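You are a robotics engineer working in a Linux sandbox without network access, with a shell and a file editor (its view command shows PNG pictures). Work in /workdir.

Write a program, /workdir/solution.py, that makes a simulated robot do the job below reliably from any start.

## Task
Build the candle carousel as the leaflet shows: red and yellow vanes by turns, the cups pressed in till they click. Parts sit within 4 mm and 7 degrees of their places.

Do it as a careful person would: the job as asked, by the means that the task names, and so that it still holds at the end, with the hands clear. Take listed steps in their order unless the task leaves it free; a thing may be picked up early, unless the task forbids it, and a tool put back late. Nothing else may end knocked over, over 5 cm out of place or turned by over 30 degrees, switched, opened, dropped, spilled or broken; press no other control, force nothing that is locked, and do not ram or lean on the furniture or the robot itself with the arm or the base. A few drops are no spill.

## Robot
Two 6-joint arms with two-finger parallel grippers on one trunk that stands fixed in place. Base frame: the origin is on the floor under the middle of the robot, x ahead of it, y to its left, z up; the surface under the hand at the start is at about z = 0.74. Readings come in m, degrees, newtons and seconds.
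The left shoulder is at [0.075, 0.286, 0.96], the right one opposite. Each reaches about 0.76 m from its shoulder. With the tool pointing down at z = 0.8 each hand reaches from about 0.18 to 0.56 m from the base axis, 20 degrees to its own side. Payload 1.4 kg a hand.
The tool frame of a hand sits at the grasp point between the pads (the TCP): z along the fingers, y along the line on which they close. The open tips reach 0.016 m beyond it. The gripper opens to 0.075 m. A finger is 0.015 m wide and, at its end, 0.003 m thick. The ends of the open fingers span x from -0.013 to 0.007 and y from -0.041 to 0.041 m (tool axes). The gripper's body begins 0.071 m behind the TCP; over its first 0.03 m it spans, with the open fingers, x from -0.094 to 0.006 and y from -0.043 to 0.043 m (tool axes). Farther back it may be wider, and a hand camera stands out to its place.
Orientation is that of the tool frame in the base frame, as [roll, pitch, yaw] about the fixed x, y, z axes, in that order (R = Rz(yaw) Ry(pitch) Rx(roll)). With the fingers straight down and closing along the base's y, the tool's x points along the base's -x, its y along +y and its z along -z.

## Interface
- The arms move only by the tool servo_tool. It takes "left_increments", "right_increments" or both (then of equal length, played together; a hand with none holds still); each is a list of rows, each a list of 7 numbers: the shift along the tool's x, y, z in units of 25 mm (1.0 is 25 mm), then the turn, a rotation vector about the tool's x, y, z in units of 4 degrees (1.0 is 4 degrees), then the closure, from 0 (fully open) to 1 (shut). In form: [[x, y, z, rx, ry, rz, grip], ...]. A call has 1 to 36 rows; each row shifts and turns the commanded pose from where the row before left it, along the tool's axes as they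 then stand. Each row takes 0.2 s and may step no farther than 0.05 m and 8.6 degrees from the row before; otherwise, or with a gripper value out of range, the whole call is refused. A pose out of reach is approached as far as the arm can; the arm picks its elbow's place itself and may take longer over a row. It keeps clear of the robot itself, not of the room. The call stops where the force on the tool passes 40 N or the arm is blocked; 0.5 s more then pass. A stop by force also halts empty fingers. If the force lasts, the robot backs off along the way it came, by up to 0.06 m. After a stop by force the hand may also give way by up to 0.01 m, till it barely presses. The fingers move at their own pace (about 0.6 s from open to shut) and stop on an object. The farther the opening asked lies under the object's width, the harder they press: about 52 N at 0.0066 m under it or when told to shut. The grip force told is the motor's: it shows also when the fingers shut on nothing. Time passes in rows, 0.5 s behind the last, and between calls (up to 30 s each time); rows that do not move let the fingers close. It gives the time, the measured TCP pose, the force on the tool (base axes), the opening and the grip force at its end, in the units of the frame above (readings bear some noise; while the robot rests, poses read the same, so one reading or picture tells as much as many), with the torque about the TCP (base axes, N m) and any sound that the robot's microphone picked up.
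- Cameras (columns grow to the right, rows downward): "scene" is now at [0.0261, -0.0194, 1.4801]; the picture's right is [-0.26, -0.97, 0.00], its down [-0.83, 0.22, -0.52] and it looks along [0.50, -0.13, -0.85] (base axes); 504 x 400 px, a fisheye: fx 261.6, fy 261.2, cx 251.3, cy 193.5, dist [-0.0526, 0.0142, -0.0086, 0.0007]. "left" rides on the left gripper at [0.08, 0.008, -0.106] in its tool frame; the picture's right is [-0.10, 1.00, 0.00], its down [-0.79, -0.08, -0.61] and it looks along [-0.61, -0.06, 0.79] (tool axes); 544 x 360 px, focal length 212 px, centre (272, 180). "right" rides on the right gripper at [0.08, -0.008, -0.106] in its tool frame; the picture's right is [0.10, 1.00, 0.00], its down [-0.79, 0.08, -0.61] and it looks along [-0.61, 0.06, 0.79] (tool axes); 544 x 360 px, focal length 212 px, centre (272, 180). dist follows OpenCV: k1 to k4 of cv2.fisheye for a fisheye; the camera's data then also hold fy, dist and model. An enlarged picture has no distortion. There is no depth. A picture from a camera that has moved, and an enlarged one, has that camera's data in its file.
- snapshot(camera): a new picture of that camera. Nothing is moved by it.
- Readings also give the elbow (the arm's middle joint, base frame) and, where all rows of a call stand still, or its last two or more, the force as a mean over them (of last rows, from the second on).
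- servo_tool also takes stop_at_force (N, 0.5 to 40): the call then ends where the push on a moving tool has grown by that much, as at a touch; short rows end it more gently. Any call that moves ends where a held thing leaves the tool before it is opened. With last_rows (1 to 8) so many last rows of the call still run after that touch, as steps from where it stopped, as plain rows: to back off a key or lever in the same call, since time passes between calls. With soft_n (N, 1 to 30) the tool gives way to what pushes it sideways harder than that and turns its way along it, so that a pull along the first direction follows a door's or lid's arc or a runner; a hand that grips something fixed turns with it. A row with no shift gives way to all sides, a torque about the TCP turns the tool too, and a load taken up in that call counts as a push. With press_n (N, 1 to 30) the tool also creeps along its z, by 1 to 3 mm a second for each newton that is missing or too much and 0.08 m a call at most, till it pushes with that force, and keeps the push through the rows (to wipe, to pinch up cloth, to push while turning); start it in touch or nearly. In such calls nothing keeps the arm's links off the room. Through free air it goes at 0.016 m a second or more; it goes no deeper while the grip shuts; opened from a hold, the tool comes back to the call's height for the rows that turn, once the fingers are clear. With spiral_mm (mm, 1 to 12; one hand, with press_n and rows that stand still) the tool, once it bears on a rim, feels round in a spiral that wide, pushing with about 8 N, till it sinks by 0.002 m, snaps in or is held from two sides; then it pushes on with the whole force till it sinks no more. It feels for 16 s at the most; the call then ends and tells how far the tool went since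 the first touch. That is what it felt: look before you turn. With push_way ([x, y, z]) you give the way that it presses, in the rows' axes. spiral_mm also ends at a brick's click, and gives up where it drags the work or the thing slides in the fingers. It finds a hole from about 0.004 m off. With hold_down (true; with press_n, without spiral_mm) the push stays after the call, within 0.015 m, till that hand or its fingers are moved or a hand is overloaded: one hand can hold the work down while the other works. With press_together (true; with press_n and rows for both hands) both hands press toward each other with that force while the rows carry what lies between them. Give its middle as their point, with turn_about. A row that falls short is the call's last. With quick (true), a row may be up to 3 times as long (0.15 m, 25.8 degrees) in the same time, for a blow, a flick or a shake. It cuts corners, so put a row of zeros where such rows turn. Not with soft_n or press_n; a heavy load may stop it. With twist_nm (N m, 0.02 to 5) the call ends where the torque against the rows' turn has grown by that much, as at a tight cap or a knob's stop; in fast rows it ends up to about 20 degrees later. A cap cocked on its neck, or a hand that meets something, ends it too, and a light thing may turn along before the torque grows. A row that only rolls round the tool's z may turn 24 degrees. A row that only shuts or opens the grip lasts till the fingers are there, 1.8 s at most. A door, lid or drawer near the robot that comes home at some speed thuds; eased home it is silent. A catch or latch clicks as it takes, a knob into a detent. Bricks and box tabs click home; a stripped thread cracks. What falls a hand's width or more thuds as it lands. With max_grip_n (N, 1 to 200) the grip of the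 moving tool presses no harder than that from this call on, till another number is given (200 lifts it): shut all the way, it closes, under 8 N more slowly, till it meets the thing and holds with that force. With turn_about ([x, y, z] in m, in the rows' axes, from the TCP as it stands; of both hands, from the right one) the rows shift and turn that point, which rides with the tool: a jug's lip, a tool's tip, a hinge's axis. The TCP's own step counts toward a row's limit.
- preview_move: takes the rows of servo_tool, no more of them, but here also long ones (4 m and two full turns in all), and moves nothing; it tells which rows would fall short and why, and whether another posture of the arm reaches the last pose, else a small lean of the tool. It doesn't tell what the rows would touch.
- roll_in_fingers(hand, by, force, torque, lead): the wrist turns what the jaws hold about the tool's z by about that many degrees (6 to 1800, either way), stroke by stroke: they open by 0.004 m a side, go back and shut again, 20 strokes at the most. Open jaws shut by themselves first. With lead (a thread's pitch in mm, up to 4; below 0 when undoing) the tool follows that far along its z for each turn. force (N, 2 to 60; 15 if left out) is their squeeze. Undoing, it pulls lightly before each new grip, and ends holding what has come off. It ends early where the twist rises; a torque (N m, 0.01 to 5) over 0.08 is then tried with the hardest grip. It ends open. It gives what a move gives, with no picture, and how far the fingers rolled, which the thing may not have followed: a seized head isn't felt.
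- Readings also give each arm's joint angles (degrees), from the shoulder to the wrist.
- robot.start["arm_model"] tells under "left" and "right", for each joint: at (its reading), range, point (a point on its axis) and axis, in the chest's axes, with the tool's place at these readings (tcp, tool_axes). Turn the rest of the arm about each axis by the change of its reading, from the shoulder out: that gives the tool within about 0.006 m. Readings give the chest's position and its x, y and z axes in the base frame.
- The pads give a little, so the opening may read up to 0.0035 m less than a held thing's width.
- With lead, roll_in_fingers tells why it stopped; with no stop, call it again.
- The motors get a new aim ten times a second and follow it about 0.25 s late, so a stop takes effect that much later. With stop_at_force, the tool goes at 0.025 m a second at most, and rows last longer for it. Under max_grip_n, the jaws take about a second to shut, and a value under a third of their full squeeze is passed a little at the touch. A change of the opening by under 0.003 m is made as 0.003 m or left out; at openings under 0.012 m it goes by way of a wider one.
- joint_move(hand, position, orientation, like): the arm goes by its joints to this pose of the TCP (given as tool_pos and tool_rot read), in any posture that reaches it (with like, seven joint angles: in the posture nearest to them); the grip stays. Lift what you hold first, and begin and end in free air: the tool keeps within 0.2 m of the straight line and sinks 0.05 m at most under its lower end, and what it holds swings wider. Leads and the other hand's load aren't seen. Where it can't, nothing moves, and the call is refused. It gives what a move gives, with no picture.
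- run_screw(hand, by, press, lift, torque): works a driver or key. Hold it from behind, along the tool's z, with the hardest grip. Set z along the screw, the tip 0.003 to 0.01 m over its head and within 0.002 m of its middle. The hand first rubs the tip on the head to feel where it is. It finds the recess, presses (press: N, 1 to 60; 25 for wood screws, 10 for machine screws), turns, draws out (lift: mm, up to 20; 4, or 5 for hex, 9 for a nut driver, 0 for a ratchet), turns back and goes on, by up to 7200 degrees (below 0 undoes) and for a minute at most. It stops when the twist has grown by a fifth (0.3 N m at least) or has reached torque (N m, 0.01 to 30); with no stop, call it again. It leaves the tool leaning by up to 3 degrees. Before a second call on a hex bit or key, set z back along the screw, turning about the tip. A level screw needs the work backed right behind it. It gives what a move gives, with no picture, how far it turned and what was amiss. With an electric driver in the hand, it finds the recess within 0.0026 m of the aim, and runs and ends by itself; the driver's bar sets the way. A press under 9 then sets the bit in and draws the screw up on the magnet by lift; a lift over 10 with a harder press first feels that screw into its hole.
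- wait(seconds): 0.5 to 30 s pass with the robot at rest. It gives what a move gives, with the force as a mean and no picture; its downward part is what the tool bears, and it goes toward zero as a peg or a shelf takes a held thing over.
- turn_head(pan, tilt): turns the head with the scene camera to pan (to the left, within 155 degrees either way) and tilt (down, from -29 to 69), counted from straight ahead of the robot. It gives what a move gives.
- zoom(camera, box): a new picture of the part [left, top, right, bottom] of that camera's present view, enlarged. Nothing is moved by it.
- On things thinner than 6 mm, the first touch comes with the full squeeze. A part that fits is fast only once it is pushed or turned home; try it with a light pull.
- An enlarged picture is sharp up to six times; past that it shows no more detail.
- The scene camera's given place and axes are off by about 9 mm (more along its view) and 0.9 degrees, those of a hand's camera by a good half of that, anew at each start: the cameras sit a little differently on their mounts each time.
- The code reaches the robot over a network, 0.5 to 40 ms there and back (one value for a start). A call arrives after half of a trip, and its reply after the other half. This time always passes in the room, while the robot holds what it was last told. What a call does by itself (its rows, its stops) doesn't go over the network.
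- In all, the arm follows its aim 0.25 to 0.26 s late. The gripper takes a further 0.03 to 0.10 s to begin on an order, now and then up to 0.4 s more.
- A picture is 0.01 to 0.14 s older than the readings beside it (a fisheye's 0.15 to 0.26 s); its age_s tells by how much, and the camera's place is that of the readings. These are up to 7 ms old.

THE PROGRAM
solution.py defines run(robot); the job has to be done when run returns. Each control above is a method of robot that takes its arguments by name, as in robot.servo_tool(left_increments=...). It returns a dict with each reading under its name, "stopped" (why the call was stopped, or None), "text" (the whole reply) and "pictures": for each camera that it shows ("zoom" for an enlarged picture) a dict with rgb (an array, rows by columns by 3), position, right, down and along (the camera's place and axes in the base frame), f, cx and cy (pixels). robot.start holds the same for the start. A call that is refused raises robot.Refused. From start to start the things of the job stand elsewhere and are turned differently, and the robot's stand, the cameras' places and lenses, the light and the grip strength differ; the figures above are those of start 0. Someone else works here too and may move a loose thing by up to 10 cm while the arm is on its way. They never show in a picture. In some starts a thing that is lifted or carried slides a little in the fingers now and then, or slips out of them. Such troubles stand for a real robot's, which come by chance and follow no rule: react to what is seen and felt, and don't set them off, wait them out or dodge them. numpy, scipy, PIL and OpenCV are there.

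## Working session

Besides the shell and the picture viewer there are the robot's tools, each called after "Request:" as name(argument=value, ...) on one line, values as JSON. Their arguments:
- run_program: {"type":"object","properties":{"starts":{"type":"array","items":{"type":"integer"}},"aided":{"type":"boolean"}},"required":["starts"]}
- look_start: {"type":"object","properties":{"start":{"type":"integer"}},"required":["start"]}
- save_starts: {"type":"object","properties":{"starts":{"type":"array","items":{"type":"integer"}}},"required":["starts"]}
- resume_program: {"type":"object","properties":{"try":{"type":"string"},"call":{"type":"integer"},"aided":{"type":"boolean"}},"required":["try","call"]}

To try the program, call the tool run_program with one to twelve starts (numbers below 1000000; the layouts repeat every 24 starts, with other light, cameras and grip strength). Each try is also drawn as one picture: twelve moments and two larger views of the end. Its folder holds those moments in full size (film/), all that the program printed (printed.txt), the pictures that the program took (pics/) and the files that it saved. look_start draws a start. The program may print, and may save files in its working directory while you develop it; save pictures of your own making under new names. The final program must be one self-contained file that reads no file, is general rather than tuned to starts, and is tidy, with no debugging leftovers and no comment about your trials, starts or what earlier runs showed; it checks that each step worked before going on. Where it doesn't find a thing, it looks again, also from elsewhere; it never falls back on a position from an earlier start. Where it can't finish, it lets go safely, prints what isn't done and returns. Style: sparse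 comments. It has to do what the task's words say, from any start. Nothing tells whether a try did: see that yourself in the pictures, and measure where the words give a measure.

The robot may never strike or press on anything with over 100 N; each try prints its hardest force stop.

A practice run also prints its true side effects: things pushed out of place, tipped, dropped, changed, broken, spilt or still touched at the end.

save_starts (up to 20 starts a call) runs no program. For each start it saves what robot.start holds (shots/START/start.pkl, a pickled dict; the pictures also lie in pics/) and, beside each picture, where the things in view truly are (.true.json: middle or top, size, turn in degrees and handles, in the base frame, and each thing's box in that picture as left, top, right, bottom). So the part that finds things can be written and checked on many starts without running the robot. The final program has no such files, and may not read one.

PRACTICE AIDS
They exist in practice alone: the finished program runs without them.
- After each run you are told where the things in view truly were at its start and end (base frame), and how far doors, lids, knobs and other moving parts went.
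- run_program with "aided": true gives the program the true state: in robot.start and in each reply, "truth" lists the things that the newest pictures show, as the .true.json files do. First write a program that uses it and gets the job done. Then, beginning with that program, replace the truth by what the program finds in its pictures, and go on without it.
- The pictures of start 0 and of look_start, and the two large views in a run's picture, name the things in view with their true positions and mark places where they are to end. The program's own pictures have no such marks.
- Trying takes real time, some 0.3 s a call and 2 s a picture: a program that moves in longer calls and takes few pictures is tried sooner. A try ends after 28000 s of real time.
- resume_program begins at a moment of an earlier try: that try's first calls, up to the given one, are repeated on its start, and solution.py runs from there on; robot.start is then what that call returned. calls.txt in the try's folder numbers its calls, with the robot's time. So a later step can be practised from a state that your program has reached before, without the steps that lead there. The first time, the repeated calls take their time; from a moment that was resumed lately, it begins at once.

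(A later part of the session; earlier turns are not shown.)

```bash
cd /workdir && cat src/f_motion.py src/g_cell.py
```

```text
# ---------------------------------------------------------------- moving an arm

class Trouble(Exception):
    """A step didn't work; the message says which."""


def between(A, B, t):
    return nudge(A, gap(B, A) * t)


def leaning(yaw, lean, roll=0.0):
    """The tool pointing down, leant toward `yaw` with its camera beneath, then rolled about the fingers."""
    return turn("z", yaw) @ turn("y", -lean) @ frame(R=np.diag([-1.0, 1, -1])) @ turn("z", roll)


class Arm:
    SWEEP = np.radians([0.55, 0.55, 0.45, 0.28, 0.2, 0.13])
    SWIVEL_PLAY = 0.14
    STIFFNESS = np.radians([80, 80, 80, 10, 10, 10])

    def __init__(self, cell, hand):
        self.cell, self.hand, self.side = cell, hand, 1 if hand == "left" else -1
        start = cell.reply
        self.model = ArmModel(start["arm_model"][hand], frame(start["chest position"], np.array(start["chest axes"]).T))
        self.model.limits[0] = sorted(self.side * np.array([-80, 100]))
        self.model.limits[2, 0] = -68
        self.aim = self.reading = tool_reading(start, hand)
        self.q = self.model.angles(self.reading)
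        self.rest = np.array([62.0 * self.side, -12, 0, -20, 0, 0])
        self.opening = self.asked = FULL_OPENING
        self.view = lens_of(start["pictures"][hand])
        self.mount = self.told_mount = inv(self.reading) @ camera_pose(self.view)
        self.gains = np.ones(3)
        self.load = self.hold = self.width = None
        self.free_lag = np.zeros(3)

    def read(self, reply):
        self.reading = tool_reading(reply, self.hand)
        self.opening, self.squeeze = reply[self.hand + "_opening"], reply[self.hand + "_grip_force"]
        self.force = np.array(reply[self.hand + "_contact_force"])
        q = self.model.angles(self.reading)
        if np.isfinite(q).all():
            q[0] = np.clip(self.q[0], q[0] - self.SWIVEL_PLAY, q[0] + self.SWIVEL_PLAY)
            self.q = q
        if self.load:
            self.load.pose = self.pose() @ self.hold

    def pose(self):
        return self.model.true_pose(self.q)

    def camera(self):
        return self.pose() @ self.mount

    def balls(self, q, opening, load=None, flare=0.0):
        """Centres and radii of the balls that fill the arm, and those of a load given as (shape, hold).
        `flare` makes room for the hand to lean by so many radians about the TCP."""
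        frames, (hand, radii) = self.model.frames(q), hand_balls(opening, self.hand)
        radii = radii + flare * np.maximum(-hand.reshape(-1, len(radii), 3)[0, :, 2], 0)
        sets = [(frames[i], b[:, :3], b[:, 3]) for i, b in LINK_BALLS.items()] + [(frames[-1], hand, radii)]
        if load:
            skin = apply(load[1], load[0].skin(max(0.006, load[0].radius / 8)))
            sets.append((frames[-1], skin, np.zeros(len(skin))))
        return np.concatenate([carry(T, P) for T, P, _ in sets], -2), np.concatenate([r for _, _, r in sets])

    def carried(self):
        return (self.load.shape, self.hold) if self.load else None

    def clearance(self, q, opening, load=None, skip=(), mate=True, flare=0.0):
        centres, radii = self.balls(np.atleast_2d(q), opening, load, flare)
        things = [t for t in self.cell.things if t is not self.load and t not in skip]
        least = clearance(centres, radii, things)
        own = len(LINK_BALLS[1]) + 3
        body = (body_distance(centres[:, own:] - self.model.errors[6:9] * MM) - radii[own:]).min(1)
        least = np.minimum(least, np.where(body < 0, body, FAR))
        if mate:
            other = self.cell.other(self)
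            least = np.minimum(least, ball_gaps(centres, radii, *other.balls(other.q, other.opening)) - 0.01)
        return least

    def sweep(self, step):
        return np.linalg.norm(step * self.SWEEP, axis=-1)

    def rows(self, poses):
        rows = []
        for T in poses:
            step = inv(self.aim) @ T
            rows.append([*(step[:3, 3] / 0.025), *(np.degrees(log_rot(step[:3, :3])) / 4), 1 - self.asked / FULL_OPENING])
            self.aim = T
        return np.array(rows).tolist()

    def play(self, poses, **options):
        """Sends poses as the motors read them; tells why the arm stopped short, if it did."""
        for i in range(0, len(poses), 36):
            reply = self.cell.call("servo_tool", **{self.hand + "_increments": self.rows(poses[i:i + 36])}, **options)
            if reply["stopped"] or "out of reach" in reply["text"]:
                self.aim = self.reading
                return reply["stopped"] or "out of reach"
        return None

    def plan(self, goal, margin, skip=()):
        opening, load = max(self.opening, self.asked * (not self.load)), self.carried()

        def room(q):
            return self.clearance(q, opening, load, skip)

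        ends = np.array([self.q, goal])
        at_ends = room(ends)

        def clear_between(a, b):
            q = np.linspace(a, b, int(self.sweep(b - a) / 0.012) + 2)
            need = (at_ends - 0.002 + 0.12 * self.sweep(q[:, None] - ends)).min(1)
            return bool((room(q) >= np.minimum(need, margin)).all())

        if clear_between(*ends):
            return ends
        for count in (30, 120):
            t = np.clip(self.cell.random.uniform(-0.4, 1.4, (8 * count, 1)), 0, 1)
            nodes = ends[0] * (1 - t) + ends[1] * t
            nodes += (self.cell.random.normal(size=nodes.shape) * [14, 16, 16, 22, 20, 20] + [0, -14, 0, 0, 0, 0]) \
                * self.cell.random.uniform(0.2, 1.6, t.shape)
            nodes = nodes[self.model.room(nodes) > 4][:3 * count]
            way = route(*ends, nodes[room(nodes) > margin + 0.005][:count], clear_between, self.sweep)
            if way is not None:
                return way
        return None

    def travel(self, goal, margin=0.022, skip=()):
        """Goes to the joint angles along a way that is clear."""
        way = self.plan(goal, margin, skip)
        if way is None:
            way = self.plan(goal, margin / 2, skip)
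        if way is None:
            raise Trouble(f"no clear way for the {self.hand} arm")
        poses = []
        for a, b in zip(way, way[1:]):
            dense = np.linspace(a, b, 200)
            T = self.model.pose(dense)
            shifts = np.linalg.norm(np.diff(T[:, :3, 3], axis=0), axis=1)
            turned = np.linalg.norm(np.diff(T[:, :3, :3], axis=0), axis=(1, 2)) / np.sqrt(2)
            done = np.concatenate([[0], np.cumsum(np.maximum(shifts / 0.042, np.degrees(turned) / 7.6))])
            marks = np.linspace(0, done[-1], int(done[-1]) + 2)[1:]
            poses += list(self.model.pose(a + np.interp(marks, done, np.linspace(0, 1, 200))[:, None] * (b - a)))
            poses.append(poses[-1])
        lead = gap(poses[0], self.aim)
        if np.linalg.norm(lead[:3]) > 0.048 or np.linalg.norm(lead[3:]) > np.radians(8.4):
            poses = self.line(poses[0], 0.03) + poses[1:]
        why = self.play(poses[:-1])
        if why:
            raise Trouble(f"the {self.hand} arm was stopped on its way ({why})")
        self.free_lag = self.lag()

    def lag(self):
        return self.aim[:3, 3] - self.reading[:3, 3]

    def ease(self):
        """Takes the push off whatever the hand bears on."""
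        self.play(self.line(shift(*(self.free_lag - self.lag())) @ self.aim, 0.012))

    def line(self, T, pace):
        step = gap(T, self.aim)
        n = int(max(np.linalg.norm(step[:3]) / pace, np.linalg.norm(step[3:]) / min(4 * pace, 0.13))) + 1
        return [nudge(self.aim, step * (i + 1) / n) for i in range(n)]

    def step(self, T, point=np.zeros(3), share=1.0):
        """One straight move by what a point of the tool lacks to the true pose T; a slight turn is left out."""
        now = self.pose()
        left = gap(T @ frame(point), now @ frame(point))
        left[3:] *= np.linalg.norm(left[3:]) > np.radians(0.8)
        R = share * self.reading[:3, :3] @ now[:3, :3].T
        goal = nudge(self.aim @ frame(point), np.concatenate([R @ left[:3], R @ left[3:]])) @ frame(-point)
        why = self.play(self.line(goal, 0.012))
        if not why and np.linalg.norm(self.lag() - self.free_lag) > 0.017:
            why = "it met something"
            self.ease()
        if why:
            raise Trouble(f"the {self.hand} hand was stopped ({why})")

    def reach(self, T, tolerance, axes=np.eye(3), tries=6, point=np.zeros(3)):
        """Closes in on the true pose T till a point of the tool is within so many mm along the axes."""
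        for i in range(tries + 1):
            left = gap(T @ frame(point), self.pose() @ frame(point))
            if (np.abs(left[:3] @ axes) / MM < tolerance).all() and np.linalg.norm(left[3:]) < np.radians(1.2):
                return True
            if i < tries:
                self.step(T, point, 0.8 if i else 1.0)
        return False

    def glide(self, T, stride=0.02):
        """Goes straight to the true pose T, setting itself right after each stride."""
        start = self.pose()
        n = int(np.linalg.norm(T[:3, 3] - start[:3, 3]) / stride) + 1
        for i in range(n):
            self.step(between(start, T, (i + 1) / n))

    def bear(self, rest, force):
        """Commands the joints so far beyond the aim `rest` that the load bears down with that force."""
        torques = self.model.jacobian(self.q, self.load.pose[:3, 3])[:3].T @ (-force * UP)
        goal = self.model.pose(self.model.angles(rest) + torques / self.STIFFNESS)
        return self.play(self.line(goal, 0.008))

    def picture(self, points):
        """An enlarged picture from the hand that holds these points."""
        P, view = apply(inv(self.camera()), points), self.view
        pixels = P[:, :2] / np.maximum(P[:, 2:], 0.02) * view["f"] + [view["cx"], view["cy"]]
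        return Picture(self.cell.enlarge(self.hand, view, pixels), self.gains, self.reading @ self.told_mount)

    def screens(self):
        """What this arm hides from a camera."""
        centres, radii = self.balls(self.q, self.opening)
        big = radii > 0.0075
        return [Thing("fingers", fingers(self.opening, True), self.pose()),
                Thing("arm", Balls(centres[big], radii[big]), np.eye(4))]

    def set_opening(self, opening, **options):
        self.asked = float(np.clip(opening, 0, FULL_OPENING))
        self.play([self.aim], **options)


def ball_gaps(centres, radii, others, other_radii):
    near = np.linalg.norm(others - np.clip(others, centres.min((0, 1)), centres.max((0, 1))), axis=1) < other_radii + 0.1
    least = np.full(len(centres), FAR + 0.01)
    if near.any():
        others, other_radii = others[near], other_radii[near]
        i, j = np.nonzero(((centres > others.min(0) - 0.15) & (centres < others.max(0) + 0.15)).all(-1))
        if len(i):
            np.minimum.at(least, i, (cdist(centres[i, j], others) - other_radii).min(1) - radii[j])
    return least


# ---------------------------------------------------------------- the robot and its head

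def box_around(centre, half):
    return np.asarray(centre) + np.array(list(itertools.product((-1, 1), repeat=3))) * half


class Head:
    def __init__(self, cell):
        self.cell, self.gains = cell, np.ones(3)
        cell.call("turn_head", pan=0, tilt=56)
        self.view = lens_of(cell.robot.snapshot(camera="scene")["pictures"]["scene"])
        self.pose = camera_pose(self.view)

    def camera(self):
        return self.pose

    def picture(self, points):
        """An enlarged picture from the head that holds these points."""
        P, view = apply(inv(self.pose), points), self.view
        off = np.hypot(P[:, 0], P[:, 1]) + 1e-9
        theta = np.arctan2(off, P[:, 2])
        bent = theta * (1 + sum(k * theta ** (2 * i + 2) for i, k in enumerate(view["dist"])))
        pixels = P[:, :2] * (bent / off)[:, None] * [view["f"], view["fy"]] + [view["cx"], view["cy"]]
        return Picture(self.cell.enlarge("scene", view, pixels), self.gains, camera_pose(view))


class Cell:
    def __init__(self, robot):
        self.robot, self.reply, self.things = robot, robot.start, []
        self.arms = [Arm(self, hand) for hand in HANDS]
        self.head = self.base = self.look = None
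        self.random = np.random.default_rng(0)

    def call(self, control, **arguments):
        self.reply = getattr(self.robot, control)(**arguments)
        for arm in self.arms:
            arm.read(self.reply)
        return self.reply

    def enlarge(self, camera, view, pixels):
        size = view["size"]
        lo, hi = np.clip(pixels.min(0), 0, size), np.clip(pixels.max(0), 0, size)
        shape = np.ones(2) if camera == "scene" else size / size[0]
        half = shape * min(max(((hi - lo) / shape).max(), size[0] / 6), (size / shape).min()) / 2
        middle = np.clip((lo + hi) / 2, half, size - half)
        box = np.clip([middle - half, middle + half], 0, size).ravel().tolist()
        return self.robot.zoom(camera=camera, box=box)["pictures"]["zoom"]

    def other(self, arm):
        return self.arms[arm is self.arms[0]]

    def named(self, name, state=None):
        return [t for t in self.things if t.name.endswith(name) and state in (None, t.state)]

    def children(self, parent):
        return [t for t in self.things if t.parent is parent]

    def settle(self, moved):
        """Brings holds, seats and all that rides on these things in line with their new poses."""
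        for thing in moved:
            for arm in self.arms:
                if arm.load is thing:
                    arm.hold = inv(arm.pose()) @ thing.pose
            if thing.parent:
                thing.seat = inv(thing.parent.pose) @ thing.pose
            for child in self.children(thing):
                if child not in moved:
                    child.pose = thing.pose @ child.seat
                    self.settle([child])

    def parked(self, arm):
        return arm.sweep(arm.rest - arm.q) < 0.03

    def park(self, arm):
        if not self.parked(arm):
            arm.travel(arm.rest)

    def screens(self, eye, point, radius, but=()):
        """The things and arms that may hide something within `radius` of the point."""
        ray, reach = unit(point - eye), np.linalg.norm(point - eye)
        found = []
        for t in self.things + [s for arm in self.arms for s in arm.screens()]:
            if t.name == "arm":
                found.append(t)
            elif t not in but and t.name != "leaflet":
                to = t.middle() - eye
                if np.linalg.norm(to - ray * np.clip(to @ ray, 0, reach)) < radius + t.shape.radius:
                    found.append(t)
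        return found
```

```bash
cd /workdir && cat src/h_find.py
```

```text
# ---------------------------------------------------------------- finding things

class Plan:
    """Pictures from one place, laid onto the level of the boards' tops."""
    CELL, LEVEL, CORNER = 0.002, TABLE_Z + 0.02, np.array([0.18, -0.66])

    def __init__(self, pictures, camera):
        x, y = np.meshgrid(np.arange(360), np.arange(660), indexing="ij")
        self.points = np.dstack([np.dstack([x, y]) * self.CELL + self.CORNER, np.full(x.shape, self.LEVEL)])
        self.rgb, best = np.zeros(x.shape + (3,), np.float32), np.zeros(x.shape)
        for picture in pictures:
            P = apply(inv(camera @ picture.turned), self.points)
            u = picture.project(P)
            inside = np.minimum(u, picture.size - 1 - u).min(-1) * (P[..., 2] > 0)
            self.rgb[inside > best] = picture.sample(u)[inside > best]
            best = np.maximum(best, inside)
        self.seen, self.eye = best > 0, camera[:3, 3]

    def mask(self, paint):
        mask = (tint(paint, self.rgb) > 0.5) & self.seen
        return mask & (self.rgb.mean(-1) > {"wax": 125, "paper": 125, "wood": 112}.get(paint, 0))

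    def cover(self, thing, pad=0.006):
        """Where the thing shows in the plan."""
        mask = np.zeros(self.seen.shape, np.uint8)
        for solid in thing.shape.solids:
            P = apply(thing.pose, solid.vertices)
            P = P[P[:, 2] < self.eye[2] - 0.02]
            if len(P):
                P = self.eye + (P - self.eye) * (self.LEVEL - self.eye[2]) / (P[:, 2:] - self.eye[2])
                cv2.fillConvexPoly(mask, cv2.convexHull(np.int32((P[:, :2] - self.CORNER) / self.CELL)[:, ::-1].copy()), 1)
        return cv2.dilate(mask, np.ones((2 * int(pad / self.CELL) + 1,) * 2, np.uint8)) > 0

    def match(self, mask, outline, yaws):
        """The pose on the table at which an outline best fits the mask."""
        small = cv2.resize(np.float32(mask), None, fx=0.5, fy=0.5, interpolation=cv2.INTER_AREA)
        half, best = int(np.linalg.norm(outline, axis=1).max() / self.CELL / 2) + 5, (-np.inf,)
        for yaw in yaws:
            inside = np.zeros((2 * half + 1,) * 2, np.uint8)
            corners = outline @ turn("z", yaw)[:2, :2].T / self.CELL / 2 + half
            cv2.fillConvexPoly(inside, np.int32(np.round(corners))[:, ::-1].copy(), 1)
            band = cv2.dilate(inside, np.ones((7, 7), np.uint8)) - inside
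            fit = cv2.filter2D(small, -1, np.float32(inside / inside.sum() - 0.6 * band / band.sum()))
            i, j = np.unravel_index(fit.argmax(), fit.shape)
            best = max(best, (fit[i, j], i, j, yaw))
        return frame([*self.points[2 * best[1], 2 * best[2], :2], TABLE_Z]) @ turn("z", best[3])

    def patches(self, mask, area):
        """Middle and long direction of each patch of at least that many mm2, the largest first."""
        mask = cv2.morphologyEx(np.uint8(mask), cv2.MORPH_OPEN, np.ones((2, 2), np.uint8))
        mask = cv2.morphologyEx(mask, cv2.MORPH_CLOSE, np.ones((5, 5), np.uint8))
        count, labels, stats, _ = cv2.connectedComponentsWithStats(mask)
        found = []
        for i in 1 + np.argsort(-stats[1:, 4]):
            if stats[i, 4] * (self.CELL / MM) ** 2 >= area:
                P = self.points[labels == i]
                found.append((P.mean(0), heading(np.linalg.eigh(np.cov(P[:, :2].T))[1][:, 1])))
        return found


def on_ray(eye, point, z):
    return eye + (point - eye) * (z - eye[2]) / (point[2] - eye[2])


def level_prior(mm, yaw, tilt=0.01, height=0.05):
    return spread([mm, mm, height], [tilt, tilt, yaw])


def best_fit(picture, camera, shape, starts, screens=(), reach=0.008):
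    """The best of the sights that begin at these guesses."""
    sights = [Sight(picture, camera, shape, guess, screens, 110) for guess in starts]
    scale = picture.f / np.linalg.norm(apply(starts[0].pose, shape.centre) - camera.pose[:3, 3])
    for s in sights:
        snap_to(s, int(np.clip(reach * scale, 4, 80)), s.body, level=s.body.known[2, 2] > 0.1 / MM ** 2)
        adjust([s], (int(np.clip(0.004 * scale, 5, 14)),))
    sights = sorted(sights, key=lambda s: -s.gain)[:4]
    for s in sights:
        s.count = 220
        adjust([s], (int(np.clip(0.003 * scale, 5, 10)), 5, 4))
    return max(sights, key=lambda s: s.gain)


def find_scenery(cell, pictures):
    """Sets the colours right and finds the base, the boards and the leaflet; they also show how the head sits."""
    head = cell.head

    def balance(gains):
        head.gains = head.gains * gains
        for p in pictures:
            p.rgb *= np.float32(gains)
        return Plan(pictures, head.pose)

    plan = Plan(pictures, head.pose)
    plan = balance(TABLE_RGB / np.median(plan.rgb[50:300, 60:600].reshape(-1, 3), 0))
    pose = plan.match(plan.mask("wood"), circle(0, 0, 0.122), [0])
    plan = balance(WOOD_RGB / np.median(plan.rgb[np.linalg.norm(plan.points - pose[:3, 3], axis=2) < 0.1], 0))
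    wood, camera = plan.mask("wood"), Guess(head.pose, spread([6, 6, 9], 0.7))
    sights, found = [], []
    for shape, holes in [(BASE, None)] + BOARDS:
        if holes:
            pose = plan.match(wood, shape.solids[0].polygon, range(-90, 90, 3))
        starts = [Guess(pose @ turn("z", yaw), level_prior(10, 12, 0.7, 5)) for yaw in ((0, 180) if holes else range(0, 120, 15))]
        picture = min(pictures, key=lambda p: np.linalg.norm(p.project(apply(inv(head.pose @ p.turned), pose[:3, 3])) - p.size / 2))
        rough = best_fit(picture, Guess(head.pose), shape, starts)
        if rough.score > 0.45:
            pose = frame([*rough.body.pose[:2, 3], TABLE_Z]) @ turn("z", heading(rough.body.pose[:, 0]))
            sights.append(Sight(picture, camera, shape, Guess(pose, level_prior(10, 3)), count=400))
            found.append(Thing("board" if holes else "base", shape, pose, "scenery"))
            found[-1].holes = holes
            wood &= ~plan.cover(found[-1])
        elif not holes:
            raise Trouble("the base isn't in view")
    adjust(sights, (6, 4, 4))
    head.pose, cell.base = camera.pose, found[0]
    for thing, sight in zip(found, sights):
        thing.pose = sight.body.pose
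    cell.things += found + find_leaflet(Plan(pictures, head.pose))


def find_leaflet(plan):
    paper = plan.mask("paper") & (plan.points[..., 0] > 0.55) & (np.abs(plan.points[..., 1]) < 0.6)
    count, labels, stats, _ = cv2.connectedComponentsWithStats(np.uint8(paper))
    if count < 2 or stats[1:, 4].max() < 2000:
        return []
    paper = cv2.morphologyEx(np.uint8(labels == 1 + stats[1:, 4].argmax()), cv2.MORPH_CLOSE, np.ones((9, 9), np.uint8))
    columns = np.nonzero(paper.any(0))[0]
    front = np.array([on_ray(plan.eye, p, TABLE_Z) for p in plan.points[paper.argmax(0)[columns], columns]])
    lines = [(p, unit(q - p)) for p, q in itertools.combinations(front[::8], 2)]
    on = max((np.abs(cross(front - p, way)[:, 2]) < 0.004 for p, way in lines), key=np.sum)
    a, b = front[on][[0, -1]]
    return [Thing("leaflet", LEAFLET, frame((a + b) / 2) @ turn("z", heading(b - a) - 90), "scenery", 0.002)]


def ground(cell, P):
    """How far these points are from the table and what lies flat on it."""
    supports = [t for t in cell.things if t.name in ("base", "board") or t.name == "turntable" and t.state == "set"]
    return np.min([P[..., 2] - TABLE_Z] + [t.shape.distance(apply(inv(t.pose), P)) for t in supports], 0)


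def lay(cell, shape, pose, eye):
    """The pose moved along the line of sight until the shape rests on something."""
    skin = apply(pose, shape.skin(0.004))
    ray = unit(skin.mean(0) - eye)
    t = (TABLE_Z - skin[:, 2].min()) / ray[2]
    if ground(cell, skin + t * ray).min() < -0.005:
        t += 0.045 / ray[2]
        for _ in range(8):
            t += ground(cell, skin + t * ray).min()
    return shift(*(t * ray)) @ pose


def guesses(cell, kind, eye, spot, direction):
    """The ways in which a thing of that kind could lie, with its patch of colour at the spot."""
    found = []
    for holder in cell.named("board"):
        for hole in holder.holes.get(kind.family, ()):
            seen = on_ray(eye, apply(holder.pose @ hole, kind.spot), spot[2])
            if np.linalg.norm(seen - spot) < 0.025:
                found.append(Guess(holder.pose @ hole, spread(1.8, 2.5), 0.12, holder))
    for i, (roll, pitch) in enumerate(kind.rests + kind.leanings):
        upright = roll in (0, 180) and kind.family != "vane"
        if kind.family == "vane":
            yaws = (direction, direction + 180)
        elif upright:
            yaws = np.arange(0, kind.period or 1, 15)
        else:
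            yaws = (direction + 90, direction - 90) if kind.family == "candle" else range(0, 360, 40)
        known, favour = spread([25, 25, 8], 18), 0.0
        if i < len(kind.rests):
            known, favour = (level_prior(20, 15, 0.5, 2), 0.08) if upright else (level_prior(20, 18, 2.5, 2), 0.04)
        for yaw in yaws:
            pose = frame(spot) @ turn("z", yaw) @ turn("y", pitch) @ turn("x", roll) @ frame(-kind.spot)
            found.append(Guess(lay(cell, kind.shape, pose, eye), known, favour))
    return found


def outline_points(centre, radius):
    return box_around(centre, 0.75 * radius + 0.012)


def explain(cell, picture, camera, kind, starts, eye, but=()):
    """The sight that best explains the picture; while that is poor, guesses are varied at random."""
    middle = apply(starts[0].pose, kind.shape.centre)
    screens = cell.screens(camera.pose[:3, 3], middle, kind.shape.radius + 0.02, but)
    sight = best_fit(picture, camera, kind.shape, starts, screens)
    for _ in range(3):
        if 0.25 < sight.score < (0.72 if kind.family == "vane" else 0.58):
            varied = []
            for i in range(36):
                pose = (starts[cell.random.integers(len(starts))].prior if i % 2 else sight.body.pose) @ frame(kind.spot)
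                pose = nudge(pose, cell.random.normal(size=6) * [0.005, 0.005, 0, 0.2, 0.2, 0.2]) @ frame(-kind.spot)
                varied.append(Guess(lay(cell, kind.shape, pose, eye), spread([25, 25, 8], 18)))
            sight = max(sight, best_fit(picture, camera, kind.shape, varied, screens, 0.012), key=lambda s: s.gain)
    return sight


def identify(cell, kind, spot, direction, pictures):
    """The thing of that kind that best explains the head's picture at the spot, and how well."""
    camera = Guess(cell.head.camera())
    eye = camera.pose[:3, 3]
    starts = guesses(cell, kind, eye, spot, direction)
    region = outline_points(np.mean([apply(g.pose, kind.shape.centre) for g in starts[:2]], 0), kind.shape.radius)
    picture = next((p for p in pictures if p.holds(p.project(apply(inv(camera.pose @ p.turned), region))).all()), None)
    if picture is None:
        picture = cell.head.picture(region)
        pictures.append(picture)
    sight = explain(cell, picture, camera, kind, starts, eye)
    thing = Thing(kind.name, kind.shape, sight.body.pose)
    thing.holder = sight.body.holder
    if not thing.holder:
        thing.pose = lay(cell, kind.shape, thing.pose, eye)
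    thing.sight = sight  #D
    return thing, sight.score + sight.body.favour


def search(cell, plan):
    """Looks for the parts whose places aren't known."""
    pictures = []
    table = (np.abs(plan.points[..., 1]) < 0.63) & (plan.points[..., 0] < 0.86)
    for name in ("turntable", "red vane", "pumpkin", "yellow vane", "candle", "cup", "hub"):
        kind = KINDS[name]
        missing = kind.count - len(cell.named(name))
        if not missing:
            continue
        mask = plan.mask(kind.paint) & table
        for thing in cell.things:
            if thing.name == "leaflet" or thing.kind and thing.kind.paint in RIVALS[kind.paint] or name == "hub":
                mask &= ~plan.cover(thing, 0.0 if thing.name == "leaflet" else 0.004)
        found = []
        for spot, direction in plan.patches(mask, kind.area)[:missing + 4]:
            if sum(score > 0.62 for _, score in found) < missing:
                found.append(identify(cell, kind, spot, direction, pictures))
        for thing, score in sorted(found, key=lambda f: -f[1]):
            apart = all(np.linalg.norm(t.middle() - thing.middle()) > 0.018 for t in cell.named(name))
            if score > 0.45 and apart and len(cell.named(name)) < kind.count:
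                cell.things.append(thing)


RIVALS = {"green": (), "red": ("red",), "orange": ("orange",), "yellow": ("yellow",), "wax": ("wax",), "wood": (),
          "brass": ("brass", "yellow", "orange", "green")}


def refit(cell, picture, thing, known, yaws=(0,)):
    """Fits a part of the carousel, with what is stuck in it, starting from each of the turns; gives the sights."""
    camera, tried = Guess(cell.head.camera()), []
    parts = [(thing, np.eye(4))] + [(t, t.seat) for t in cell.children(thing) if t.kind.count > 1]
    for yaw in yaws:
        body = Guess(thing.pose @ turn("z", yaw), known)
        sights = []
        for part, seat in parts:
            screens = cell.screens(camera.pose[:3, 3], part.middle(), part.shape.radius, [p for p, _ in parts] if yaw else [part])
            sights.append(Sight(picture, camera, part.shape, body, screens, 300 if part is thing else 110, seat))
        if thing is cell.base:
            snap_to(sights[0], 40, body, level=True)
        adjust(sights, (9, 5, 4))
        tried.append(sights)
    best = max(tried, key=lambda sights: sum(s.gain for s in sights))
    thing.pose = best[0].body.pose
    cell.settle([thing])
    return best


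def follow_carousel(cell):
    """Finds where the base now stands, and how the turntable and the hub are turned."""
    base = cell.base
    picture = cell.head.picture(np.vstack([apply(base.pose, np.c_[circle(0, 0, 0.135), np.full(24, z)])
                                           for z in (0, 0.23 if cell.named("hub", "set") else 0.05)]))
    base.pose = frame([*base.pose[:2, 3], TABLE_Z]) @ turn("z", heading(base.pose[:, 0]))
    for thing in cell.things:
        if thing.state == "set":
            thing.seat = thing.socket.seat @ turn("z", heading((inv(thing.socket.seat) @ thing.seat)[:, 0]))
    cell.settle([base])
    sights = refit(cell, picture, base, level_prior(10, 4))
    for rotor in cell.named("turntable", "set") + cell.named("hub", "set"):
        sights += refit(cell, picture, rotor, spread([1, 1, 0.5], [0.3, 0.3, 8]), (0, -10, 10, -20, 20))
    note("carousel", np.array([s.score for s in sights]), base.pose[:2, 3], [round(heading(t.pose[:, 0]), 1) for t in cell.things if t.name in ("base", "turntable", "hub") and t.state != "loose"], shot=sights)  #D


def review(cell):
    """With idle hands out of the way, looks over the table; loose things whose place has changed are sought anew."""
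    for arm in cell.arms:
        if not arm.load:
            cell.park(arm)
    head = cell.head = cell.head or Head(cell)
    tiles = [head.picture(box_around([0.52, y, 0.76], [0.29, 0.24, 0])) for y in (0.4, 0, -0.4)]
    if cell.base:
        follow_carousel(cell)
    else:
        find_scenery(cell, tiles)
    plan = Plan(tiles, head.pose)
    look = np.uint8(cv2.blur(plan.rgb, (3, 3)).clip(0, 255))
    if cell.look is not None:
        changed = cv2.absdiff(look, cell.look).max(-1) > 22
        for thing in [t for t in cell.things if t.state == "loose"]:
            if changed[plan.cover(thing, 0.002)].mean() > 0.12:
                note("changed", thing.name, changed[plan.cover(thing, 0.002)].mean())  #D
                cell.things.remove(thing)
    cell.look = look
    search(cell, plan)
```

```bash
cd /workdir && cat src/i_look.py src/j_grips.py
```

```text
# ---------------------------------------------------------------- looking from the hands

def outlooks(arm, point, distances, leans=(-10, 75), count=300, jitter=0.15):
    """Joint angles, picked at random, at which the hand's camera looks at the point."""
    random, poses = arm.cell.random, []
    facing = heading(point - arm.model.root[:3, 3])
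    for _ in range(count):
        T = leaning(facing + random.uniform(-55, 55), random.uniform(*leans), random.uniform(-1, 1) ** 3 * 200)
        ahead = unit([*random.uniform(-jitter, jitter, 2), 1]) * random.uniform(*distances)
        poses.append(shift(*(point - apply(T @ arm.mount, ahead))) @ T)
    q = arm.model.joints_for(np.array(poses))
    return q[arm.model.room(q) > 8]


def telling_views(arm, point, count):
    """Views of the base that tell the most about the arm."""
    q = outlooks(arm, point, (0.2, 0.3), (-15, 50), 900)
    tools = arm.model.true_pose(q)
    q = q[(tools[:, 2, 3] > TABLE_Z + 0.12) & ((tools @ arm.mount)[:, 2, 2] < -0.55)]
    q = q[arm.clearance(q, FULL_OPENING) >= FAR][:70]
    models, doubt, views = [arm.model.linearised(x, arm.mount)[1:] for x in q], arm.model.doubt, []
    for _ in range(count):
        best = int(np.argmax([np.linalg.slogdet(H @ doubt @ H.T + play)[1] for H, play in models]))
        H, play = models[best]
        doubt = doubt - doubt @ H.T @ np.linalg.solve(H @ doubt @ H.T + play, H @ doubt)
        views.append(q[best])
    return sorted(views, key=lambda x: x[5])


def seat_camera(arm, shots):
    """Finds the camera's place on the hand from the fingers in its pictures."""
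    camera = Guess(arm.told_mount, spread(6, 0.4))
    sights = [Sight(picture, camera, fingers(opening), Guess(np.eye(4))) for picture, _, opening in shots]
    snap_to(sights[0], 24, camera)
    adjust(sights, (16, 10, 6, 4))
    if np.median([s.score for s in sights]) < 0.6:
        raise Trouble(f"the {arm.hand} camera doesn't show its fingers")
    arm.mount = camera.pose


def sight_base(cell, arm, picture, q, opening):
    """Fits the hand's camera to the base, and lets the arm's model learn from that."""
    sights = []
    for roll in (0, -4, 4):
        camera = arm.model.expect(q, arm.mount)
        screens = [Thing("fingers", fingers(opening, True), camera.pose @ inv(arm.mount))]
        camera.pose = camera.pose @ turn("z", roll)
        sight = Sight(picture, camera, BASE, Guess(cell.base.pose), screens, 400)
        for reach, reaches in ((48, (12,)), (8, (8, 5, 4))):
            snap_to(sight, reach, camera)
            adjust([sight], reaches)
            screens[0].pose = camera.pose @ inv(arm.mount)
        sights.append(sight)
    sight = max(sights, key=lambda s: s.score)
    if sight.score > 0.5:
        arm.model.learn(q, arm.mount, sight.camera)
    return sight


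def calibrate(cell, arm):
    """Learns where the hand and its camera truly are, first from one high view of the base, then from several."""
    shots, top = [], apply(cell.base.pose, [0, 0, 20 * MM])
    way = unit((top - arm.model.root[:3, 3]) * [1, 1, 0])
    first = arm.model.joints_for(frame(arm.model.root[:3, 3] * [1, 1, 0] + 0.33 * way + 1.0 * UP) @ leaning(heading(way), 0))
    for count in (1, 6):
        for i, q in enumerate(telling_views(arm, top, count) if shots else [first]):
            arm.asked = (0.075, 0.045, 0.02)[i % 3]
            arm.travel(q, 0.035)
            cell.call("wait", seconds=0.5)
            shots.append((Picture(cell.robot.snapshot(camera=arm.hand)["pictures"][arm.hand]), arm.q, arm.opening))
        seat_camera(arm, shots)
        arm.model.forget()
        sights = [s for s in (sight_base(cell, arm, *shot) for shot in shots) if s.score > 0.5]
    if len(sights) < 4:
        raise Trouble(f"the {arm.hand} camera doesn't show the base")
    spots = np.c_[circle(0, 0, 0.06), np.full(24, 20 * MM)]
    wood = np.vstack([s.picture.sample(s.picture.project(apply(s.relative(), spots))[None])[0] for s in sights])
    arm.gains, arm.asked = WOOD_RGB / np.median(wood, 0), FULL_OPENING
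    cell.park(arm)


def known_about(T, origin, mm, degrees):
    """Information on a pose at `origin` that is uncertain by so much along and about the axes of T."""
    A = np.kron(np.eye(2), T[:3, :3])
    A[:3, 3:] = -skew(origin - T[:3, 3]) @ T[:3, :3]
    return np.linalg.inv(A @ np.linalg.inv(spread(mm, degrees)) @ A.T)


def in_fingers(arm, looseness=1.0):
    return known_about(arm.pose(), arm.load.pose[:3, 3], (2 * looseness, 0.7, 2 * looseness), (2.5, 4 * looseness, 2.5))


def standing(thing):
    """What is known of a thing that isn't in a hand."""
    if thing.state != "loose":
        return spread([3, 3, 1.5], [0.6, 0.6, 4])
    if angle(thing.pose[:3, 2], UP) < 5:
        return spread([6, 6, 1.2], [1.5, 1.5, 8])
    return known_about(frame(thing.middle()), thing.pose[:3, 3], [6, 6, 2], 6)


def whole_of(thing):
    return apply(thing.pose, box_around(thing.shape.centre, thing.shape.half + 0.014))


def observe(cell, viewers, known, focus):
    """Fits things to new pictures of the focus, trusting the first camera's place; gives each thing's score."""
    pictures = [viewer.picture(focus) for viewer in viewers]
    keep("observe", cell, viewers, known, focus, pictures)  #D
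    before = [t.pose for t in known]  #D
    tried = []
    for reach in (0, 5 * MM, 12 * MM):
        if not tried or min(s.score for s in tried[-1] if len(s.points) > 20 or s is tried[-1][0]) < 0.58:
            tried.append(fit_together(cell, viewers, pictures, known, reach))
    sights = max(tried, key=lambda sights: sum(s.gain for s in sights))
    for thing, sight in zip(known, sights):
        thing.pose = sight.body.pose
    cell.settle(known)
    counts, scores = np.array([(len(s.points), s.score) for s in sights]).T.reshape(2, len(viewers), -1)
    note("observe", [t.name for t in known], scores, tried.index(sights), *[gap(t.pose, b) * MD for t, b in zip(known, before)], "cam", gap(sights[-1].camera.pose, sights[-1].camera.prior) * MD, shot=sights)  #D
    return (counts * scores).sum(0) / (counts.sum(0) + 10)


def fit_together(cell, viewers, pictures, known, reach):
    """Sights of each thing in each picture, fitted after a search for shifts of up to `reach`."""
    bodies = {thing: Guess(thing.pose, information) for thing, information in known.items()}
    sights = []
    for viewer, picture in zip(viewers, pictures):
        camera = Guess(viewer.camera(), spread(2, 0.3) if sights else None)
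        eye = camera.pose[:3, 3]
        for i, (thing, body) in enumerate(bodies.items()):
            screens = cell.screens(eye, thing.middle(), thing.shape.radius, [thing])
            sights.append(Sight(picture, camera, thing.shape, body, screens, 300))
            if reach:
                pixels = reach * picture.f / np.linalg.norm(thing.middle() - eye)
                snap_to(sights[-1], int(np.clip(pixels, 4, 80)), body if camera.known is None or i else camera)
    adjust(sights, (12, 8, 5, 4))
    return sights


def look_closer(cell, arm, thing):
    """Finds from the hand how a loose thing truly lies."""
    picture, camera, eye = arm.picture(whole_of(thing)), Guess(arm.camera()), cell.head.camera()[:3, 3]
    keep("closer", cell, arm, thing, picture)  #D
    starts = [Guess(thing.pose, standing(thing), 0.12, thing.holder)]
    sight = best_fit(picture, camera, thing.shape, starts, cell.screens(camera.pose[:3, 3], thing.middle(), thing.shape.radius, [thing]))
    if sight.score < 0.6:
        others = guesses(cell, thing.kind, eye, apply(thing.pose, thing.kind.spot), heading(thing.pose[:, 0]))
        sight = max(sight, explain(cell, picture, camera, thing.kind, others, eye, [thing]), key=lambda s: s.gain)
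    note("closer", thing.name, sight.score, gap(sight.body.pose, thing.pose) * MD, shot=[sight])  #D
    if sight.score < 0.4:
        cell.things.remove(thing)
        raise Trouble(f"the {thing.name} isn't where it was")
    thing.pose, thing.holder = sight.body.pose, sight.body.holder


def look_at_load(cell, arm, *other_holds):
    """Finds how the thing lies in the fingers."""
    thing, tool, camera = arm.load, arm.pose(), Guess(arm.camera())
    picture = arm.picture(whole_of(thing))
    keep("load", cell, arm, other_holds, picture)  #D
    screens, sights = cell.screens(camera.pose[:3, 3], tool[:3, 3], 0.01, [thing]), []
    for holds in ([arm.hold, *other_holds], [turn("y", tilt) @ arm.hold for tilt in (-12, 12, -28, 28, -50, 50)]):
        if not sights or sights[0].score < 0.6:
            starts = [Guess(tool @ T, known_about(tool, (tool @ T)[:3, 3], (4, 1, 4), (4, 8, 4))) for T in holds]
            sights.append(best_fit(picture, camera, thing.shape, starts, screens, 0.008))
    sight = max(sights, key=lambda s: s.gain)
    note("load", sight.score, gap(inv(tool) @ sight.body.pose, arm.hold) * MD, arm.opening / MM, shot=[sight])  #D
    if sight.score < 0.35 or arm.opening < arm.width - 0.007:
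        raise Trouble(f"the {thing.name} isn't in the fingers")
    thing.pose = sight.body.pose
    cell.settle([thing])


def in_sight(cell, eye, points, but=(), more=()):
    """The share of the points that nothing hides from the eye."""
    hidden = np.zeros(len(points), bool)
    for t in [*cell.screens(eye, points.mean(0), 0.03, but), *more]:
        back = inv(t.pose)
        hidden |= t.shape.blocks(apply(back, eye), apply(back, points), 2 * MM, -0.4 * MM)
    return 1 - hidden.mean()


def post_lookout(cell, arm, points, but):
    """Sends the idle hand to where it sees the points across the working hand's line of sight."""
    idle, middle = cell.other(arm), points.mean(0)
    q = outlooks(idle, middle, (0.2, 0.36), (0, 75), 500)
    eyes = (idle.model.true_pose(q) @ idle.mount)[:, :3, 3]
    rays = unit(eyes - middle)
    costs = (np.abs(rays @ unit(arm.camera()[:3, 3] - middle)) + 2 * np.maximum(0.4 - rays[:, 2], 0)
             + 1.5 * np.linalg.norm(eyes - middle, axis=1) + 0.2 * idle.sweep(q - idle.q))
    clear = np.nonzero(idle.clearance(q, FULL_OPENING) > 0.028)[0] if len(q) else []
    best = sorted(clear, key=lambda i: costs[i])[:25]
    best.sort(key=lambda i: costs[i] - 3 * in_sight(cell, eyes[i], points, but))
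    idle.asked = FULL_OPENING
    for i in best[:3]:
        if idle.plan(q[i], 0.022) is not None:
            idle.travel(q[i])
            cell.call("wait", seconds=0.5)
            return idle
    return cell.head


# ---------------------------------------------------------------- ways to hold a part

BACK, HOVER = 0.055, 0.02
SPARES = (0.016, 0.009)


def pinch(point, closing, pointing, depth):
    """The part's pose in the tool frame when the pads meet it at the point, `depth` mm beyond the TCP."""
    R = np.array([cross(closing, pointing), closing, pointing]).T
    return inv(frame((np.array(point) - depth * np.array(pointing)) * MM, R))


def fan(first, second, degrees):
    return [np.cos(a) * np.array(first) + np.sin(a) * np.array(second) for a in np.radians(degrees)]


def round_pinches(spots):
    return [(pinch((0, 0, z), (0, side, 0), way, depth), 2 * r, cost + 0.02 * depth)
            for z, r, cost in spots for way in fan(-UP, (1, 0, 0), range(0, 181, 10)) for side in (1, -1) for depth in (2, 9)]


def vane_pinches():
    x, y, z = LEAF[:3, :3].T
    on_leaf, circuit = (lambda *p: apply(LEAF, np.array(p) * MM) / MM), range(0, 360, 10)
    across, in_stem = (0, 1, 0), fan((1, 0, 0), UP, circuit)
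    spots = [((4, 0, 24), across, in_stem, 4.8, (6, 11), 0.0), ((14, 0, 24), across, in_stem, 4.8, (6, 11), 0.0),
             ((8, 0, 27), across, in_stem, 4.8, (11,), 0.3),
             (on_leaf(28, 0, 0), z, fan(x, y, circuit), 1.5, (3, 10), 0.0),
             (on_leaf(46, 0, 0), z, fan(x, y, circuit), 1.5, (3, 10), 0.1),
             (on_leaf(64, 0, 0), z, fan(x, y, circuit), 1.5, (3,), 0.3)]
    return [(pinch(point, side * np.array(closing), way, depth), width, cost + 0.02 * depth)
            for point, closing, ways, width, depths, cost in spots for way in ways for side in (1, -1) for depth in depths]


def touches_pads_alone(shape, hold, width):
    P, (balls, radii) = apply(hold, shape.skin(0.0025)), hand_balls(0.0, "left")
    palm = slice(2 * len(FINGER_BALLS), None)
    ajar = fingers(min(width + SPARES[1], FULL_OPENING), True)
    return (fingers(width, True).distance(P).min() > -0.2 * MM
            and (shape.distance(apply(inv(hold), balls[palm])) - radii[palm]).min() > 0.012
            and ajar.distance(P + np.array([0, 0.008, 0.016, 0.03])[:, None, None] * UP).min() > 0.0025)


class Grips:
    """Ways to hold a kind of part; `spins` are the turns about its axis that make no difference to them."""

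    def __init__(self, kind, pinches):
        self.holds, self.widths, self.costs = (np.array(x) for x in zip(*pinches))
        self.spins = turns(2, np.arange(0, 360, 360 if kind.family == "vane" else 10))


@functools.lru_cache(None)
def grips_of(kind):
    spots = {"turntable": [(50, 10.4, 0), (72, 10.4, 0), (120, 10.2, 0.4)], "pumpkin": [(27, 16.3, 0)],
             "cup": [(28, 12, 0), (13.6, 19, 0.6)], "candle": [(62, 8, 0), (42, 8, 0.1), (20, 8, 0.3)],
             "hub": [(28, 10.9, 0), (11, 29, 0.2)]}.get(kind.name)
    pinches = [(hold, width * MM, cost) for hold, width, cost in (round_pinches(spots) if spots else vane_pinches())]
    return Grips(kind, [p for p in pinches if touches_pads_alone(kind.shape, *p[:2])])


class Stance:
    """An arm's tool pose with a part held as `hold`; `opening` is how wide the fingers go to take it or let go."""

    def __init__(self, cost, arm, tool, hold, width, opening, grip=None, target=None):
        self.cost, self.arm, self.tool, self.hold, self.width, self.opening = cost, arm, tool, hold, width, opening
        self.grip, self.target = grip, target


def stance_costs(arm, tools, widths, rise, skip, flare, spares=SPARES):
    """What it costs to come to each tool pose along the fingers, and to go up from it by `rise`; and the opening."""
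    ways = np.stack([tools, tools @ shift(z=-0.4 * BACK), tools @ shift(z=-BACK), shift(z=0.5 * rise) @ tools,
                     shift(z=rise) @ tools, shift(z=-0.004) @ tools])
    q = arm.model.joints_for(ways)
    room = arm.model.room(q).min(0)
    costs, openings = np.full(len(tools), np.inf), np.zeros(len(tools))
    for n, spare in enumerate(spares):
        live = np.nonzero((room > 3) & (costs > 0.9))[0]
        wide, clear = np.minimum(widths + spare, FULL_OPENING), np.full(len(tools), FAR)
        for k in range(5):
            if len(live):
                found = arm.clearance(q[k, live], (wide if k < 3 else widths)[live], None, skip[k > 2], False, flare)
                clear[live] = np.minimum(clear[live], found)
                live = live[found > 0.5 * MM]
        cost = 0.004 / (clear[live] + 2 * MM) + 5 / room[live] + 0.4 * n
        better = live[cost < costs[live]]
        costs[live], openings[better] = np.minimum(costs[live], cost), wide[better]
    return costs, openings


def best_per_grip(arm, tools, grips, judge, most=900):
    """Of the tool poses given for each grip, the cheapest: (grip, which pose, cost, opening)."""
    room = arm.model.room(arm.model.joints_for(tools))
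    rank = np.argsort(np.argsort(-room, axis=1), axis=1)
    i, j = np.nonzero(room > 3)
    order = np.argsort(rank[i, j] % 3 * 100 + rank[i, j], kind="stable")[:most]
    i, j = i[order], j[order]
    if not len(i):
        return []
    costs, openings = judge(tools[i, j], grips.widths[i], j)
    found = {i[k]: (i[k], j[k], costs[k] + grips.costs[i[k]], openings[k]) for k in np.argsort(-costs) if np.isfinite(costs[k])}
    return sorted(found.values(), key=lambda f: f[2])


ASKEW = np.array([shift(z=0.008) @ turn((np.cos(a), 0, np.sin(a)), degrees) @ shift(z=-0.008)
                  for degrees in (11, 22) for a in np.arange(8) * np.pi / 4])


def takes(arm, thing):
    """Stances that take the thing; a vane that lies loose may be met askew, since the fingers turn it square."""
    grips, rise = grips_of(thing.kind), 0.03
    square = thing.pose @ grips.spins @ np.linalg.inv(grips.holds)[:, None]
    found = [Stance(cost, arm, square[i, j], inv(square[i, j]) @ thing.pose, grips.widths[i], opening, i, thing)
             for i, j, cost, opening in best_per_grip(
                 arm, square, grips, lambda tools, widths, _: stance_costs(arm, tools, widths, rise, [[thing]] * 2, 0.015))]
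    if thing.kind.family == "vane" and not thing.holder and not any(s.cost < 1.2 for s in found):
        def judge(tools, widths, j):
            costs, openings = stance_costs(arm, tools, widths, rise, [[], [thing]], 0.015, (0.02, 0.028, 0.014))
            return costs + 0.4 * (1 + j // 8), openings

        found += [Stance(cost, arm, square[i, 0] @ ASKEW[j], grips.holds[i], grips.widths[i], opening, i, thing)
                  for i, j, cost, opening in best_per_grip(arm, square @ ASKEW, grips, judge, 2000)]
    return found


def puts(arm, thing, grips, sockets):
    """Stances that fit the thing into one of the sockets; best where the hand's camera sees both peg and hole."""
    seats = np.array([s.pose() @ spin for s in sockets for spin in grips.spins])
    tools = seats @ np.linalg.inv(grips.holds)[:, None]

    def judge(tried, widths, j):
        costs, openings = stance_costs(arm, tried, widths, sockets[0].depth + HOVER, [[thing]] * 2, 0.05)
        rise = np.degrees(np.arcsin(unit((tried @ arm.mount)[:, :3, 3] - seats[j, :3, 3] - sockets[0].depth * UP)[:, 2]))
        return costs + 0.012 * np.maximum(np.abs(rise - 22) - 12, 0), openings

    return [Stance(cost, arm, tools[i, j], grips.holds[i], grips.widths[i], opening, i, sockets[j // len(grips.spins)])
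            for i, j, cost, opening in best_per_grip(arm, tools, grips, judge, 1500)]


@functools.lru_cache(None)
def meeting_places(arm):
    """Tool poses in the free room between the arms, at which this one is well within its limits."""
    random = np.random.default_rng(0)
    T = np.tile(np.eye(4), (60000, 1, 1))
    T[:, :3, :3] = Rotation.from_quat(random.normal(size=(len(T), 4))).as_matrix()
    T[:, :3, 3] = random.uniform([0.22, -0.16, 0.86], [0.46, 0.16, 1.14], (len(T), 3))
    T = T[arm.model.room(arm.model.joints_for(T)) > 14]
    return T[arm.model.room(arm.model.joints_for(T @ shift(z=-BACK))) > 6][:5000]


def hands_apart(giver, taker, across, widths):
    """The least gap between the hands while the taker, at `across` in the giver's frame, comes and the giver goes."""
    (mine, my_radii), (its, its_radii) = (hand_balls(np.array([w, w + SPARES[0]]), arm.hand)
                                          for arm, w in zip((giver, taker), widths))
    least = FAR
    for wide, back in ((0, 0), (1, 0), (1, 0.012), (1, 0.03), (1, BACK)):
        for a, b in ((mine[0], its[wide] - back * UP), (mine[wide] - back * UP, its[0])):
            least = min(least, (cdist(a, apply(across, b)) - my_radii[:, None] - its_radii).min())
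            if least < 0.004:
                return least
    return least


def meet(thing, given, taken):
    """The cheapest place to hand the thing over, from the grip of one stance to that of the other: a stance for each."""
    giver, taker, best = given.arm, taken.arm, None
    for spin in grips_of(thing.kind).spins[::3]:
        across = given.hold @ spin @ inv(taken.hold)
        apart = hands_apart(giver, taker, across, (given.width, taken.width))
        if apart < 0.004:
            continue
        places = meeting_places(giver)
        room = taker.model.room(taker.model.joints_for(places @ across))
        places = places[np.argsort(-room + 60 * places[:, 2, 3])[:min(16, int((room > 8).sum()))]]
        if not len(places):
            continue
        q = [arm.model.joints_for(np.stack([T, T @ shift(z=-BACK)])) for arm, T in ((giver, places), (taker, places @ across))]
        room = np.minimum(giver.model.room(q[0]), taker.model.room(q[1])).min(0)
        for k in np.nonzero(room > 6)[0]:
            clear = min(giver.clearance(q[0][:, k], given.width, (thing.shape, given.hold), [thing], False).min(),
                        taker.clearance(q[1][:, k], taken.width, None, [thing], False).min())
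            cost = 0.003 / apart + 0.004 / max(clear, MM) + 5 / room[k]
            if clear > 0.02 and (best is None or cost < best[0].cost):
                (a, r), (b, s) = giver.balls(q[0][0, k], given.width), taker.balls(q[1][:, k], taken.width)
                palms = r > 0.0135
                if ball_gaps(b[:, s[:b.shape[1]] > 0.0135], s[s > 0.0135], a[palms[:len(a)]], r[palms]).min() > 0.035:
                    best = [Stance(cost, s.arm, T, inv(T) @ places[k] @ given.hold, s.width, min(s.width + SPARES[0], FULL_OPENING))
                            for s, T in ((given, places[k]), (taken, places[k] @ across))]
                    break
    return best


HANDOVER_COST = 0.5


def best_route(cell, things, sockets):
    """The cheapest way to bring one of the things to a socket: (cost, first stance, meeting or None, last stance)."""
    thing, grips = things[0], grips_of(things[0].kind)
    ends = {arm: puts(arm, thing, grips, sockets) for arm in cell.arms}
    holder = next((arm for arm in cell.arms if arm.load is thing), None)
    if holder:
        starts = [Stance(0.0, holder, holder.pose(), holder.hold, holder.width, None, 0, thing)]
        ends[holder] = puts(holder, thing, Grips(thing.kind, [(holder.hold, holder.width, 0.0)]), sockets)
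    else:
        starts = [s for t in things for arm in cell.arms for s in takes(arm, t)]
    routes = [(s.cost + e.cost, s, None, e) for s in starts for e in ends[s.arm] if e.grip == s.grip]
    best = min(routes, key=lambda r: r[0], default=(np.inf,))
    pairs = sorted(((s.cost + e.cost + HANDOVER_COST, s, e) for s in starts for e in ends[cell.other(s.arm)]), key=lambda p: p[0])
    pairs = pairs[:20] + [pairs[i] for i in np.unique(np.geomspace(20, len(pairs) - 1, 250).astype(int))] if len(pairs) > 21 else pairs
    for cost, start, end in pairs:
        if cost + 0.55 < best[0]:
            meeting = meet(start.target, start, end)
            if meeting and cost + meeting[0].cost < best[0]:
                best = (cost + meeting[0].cost, start, meeting, end)
    return best
```

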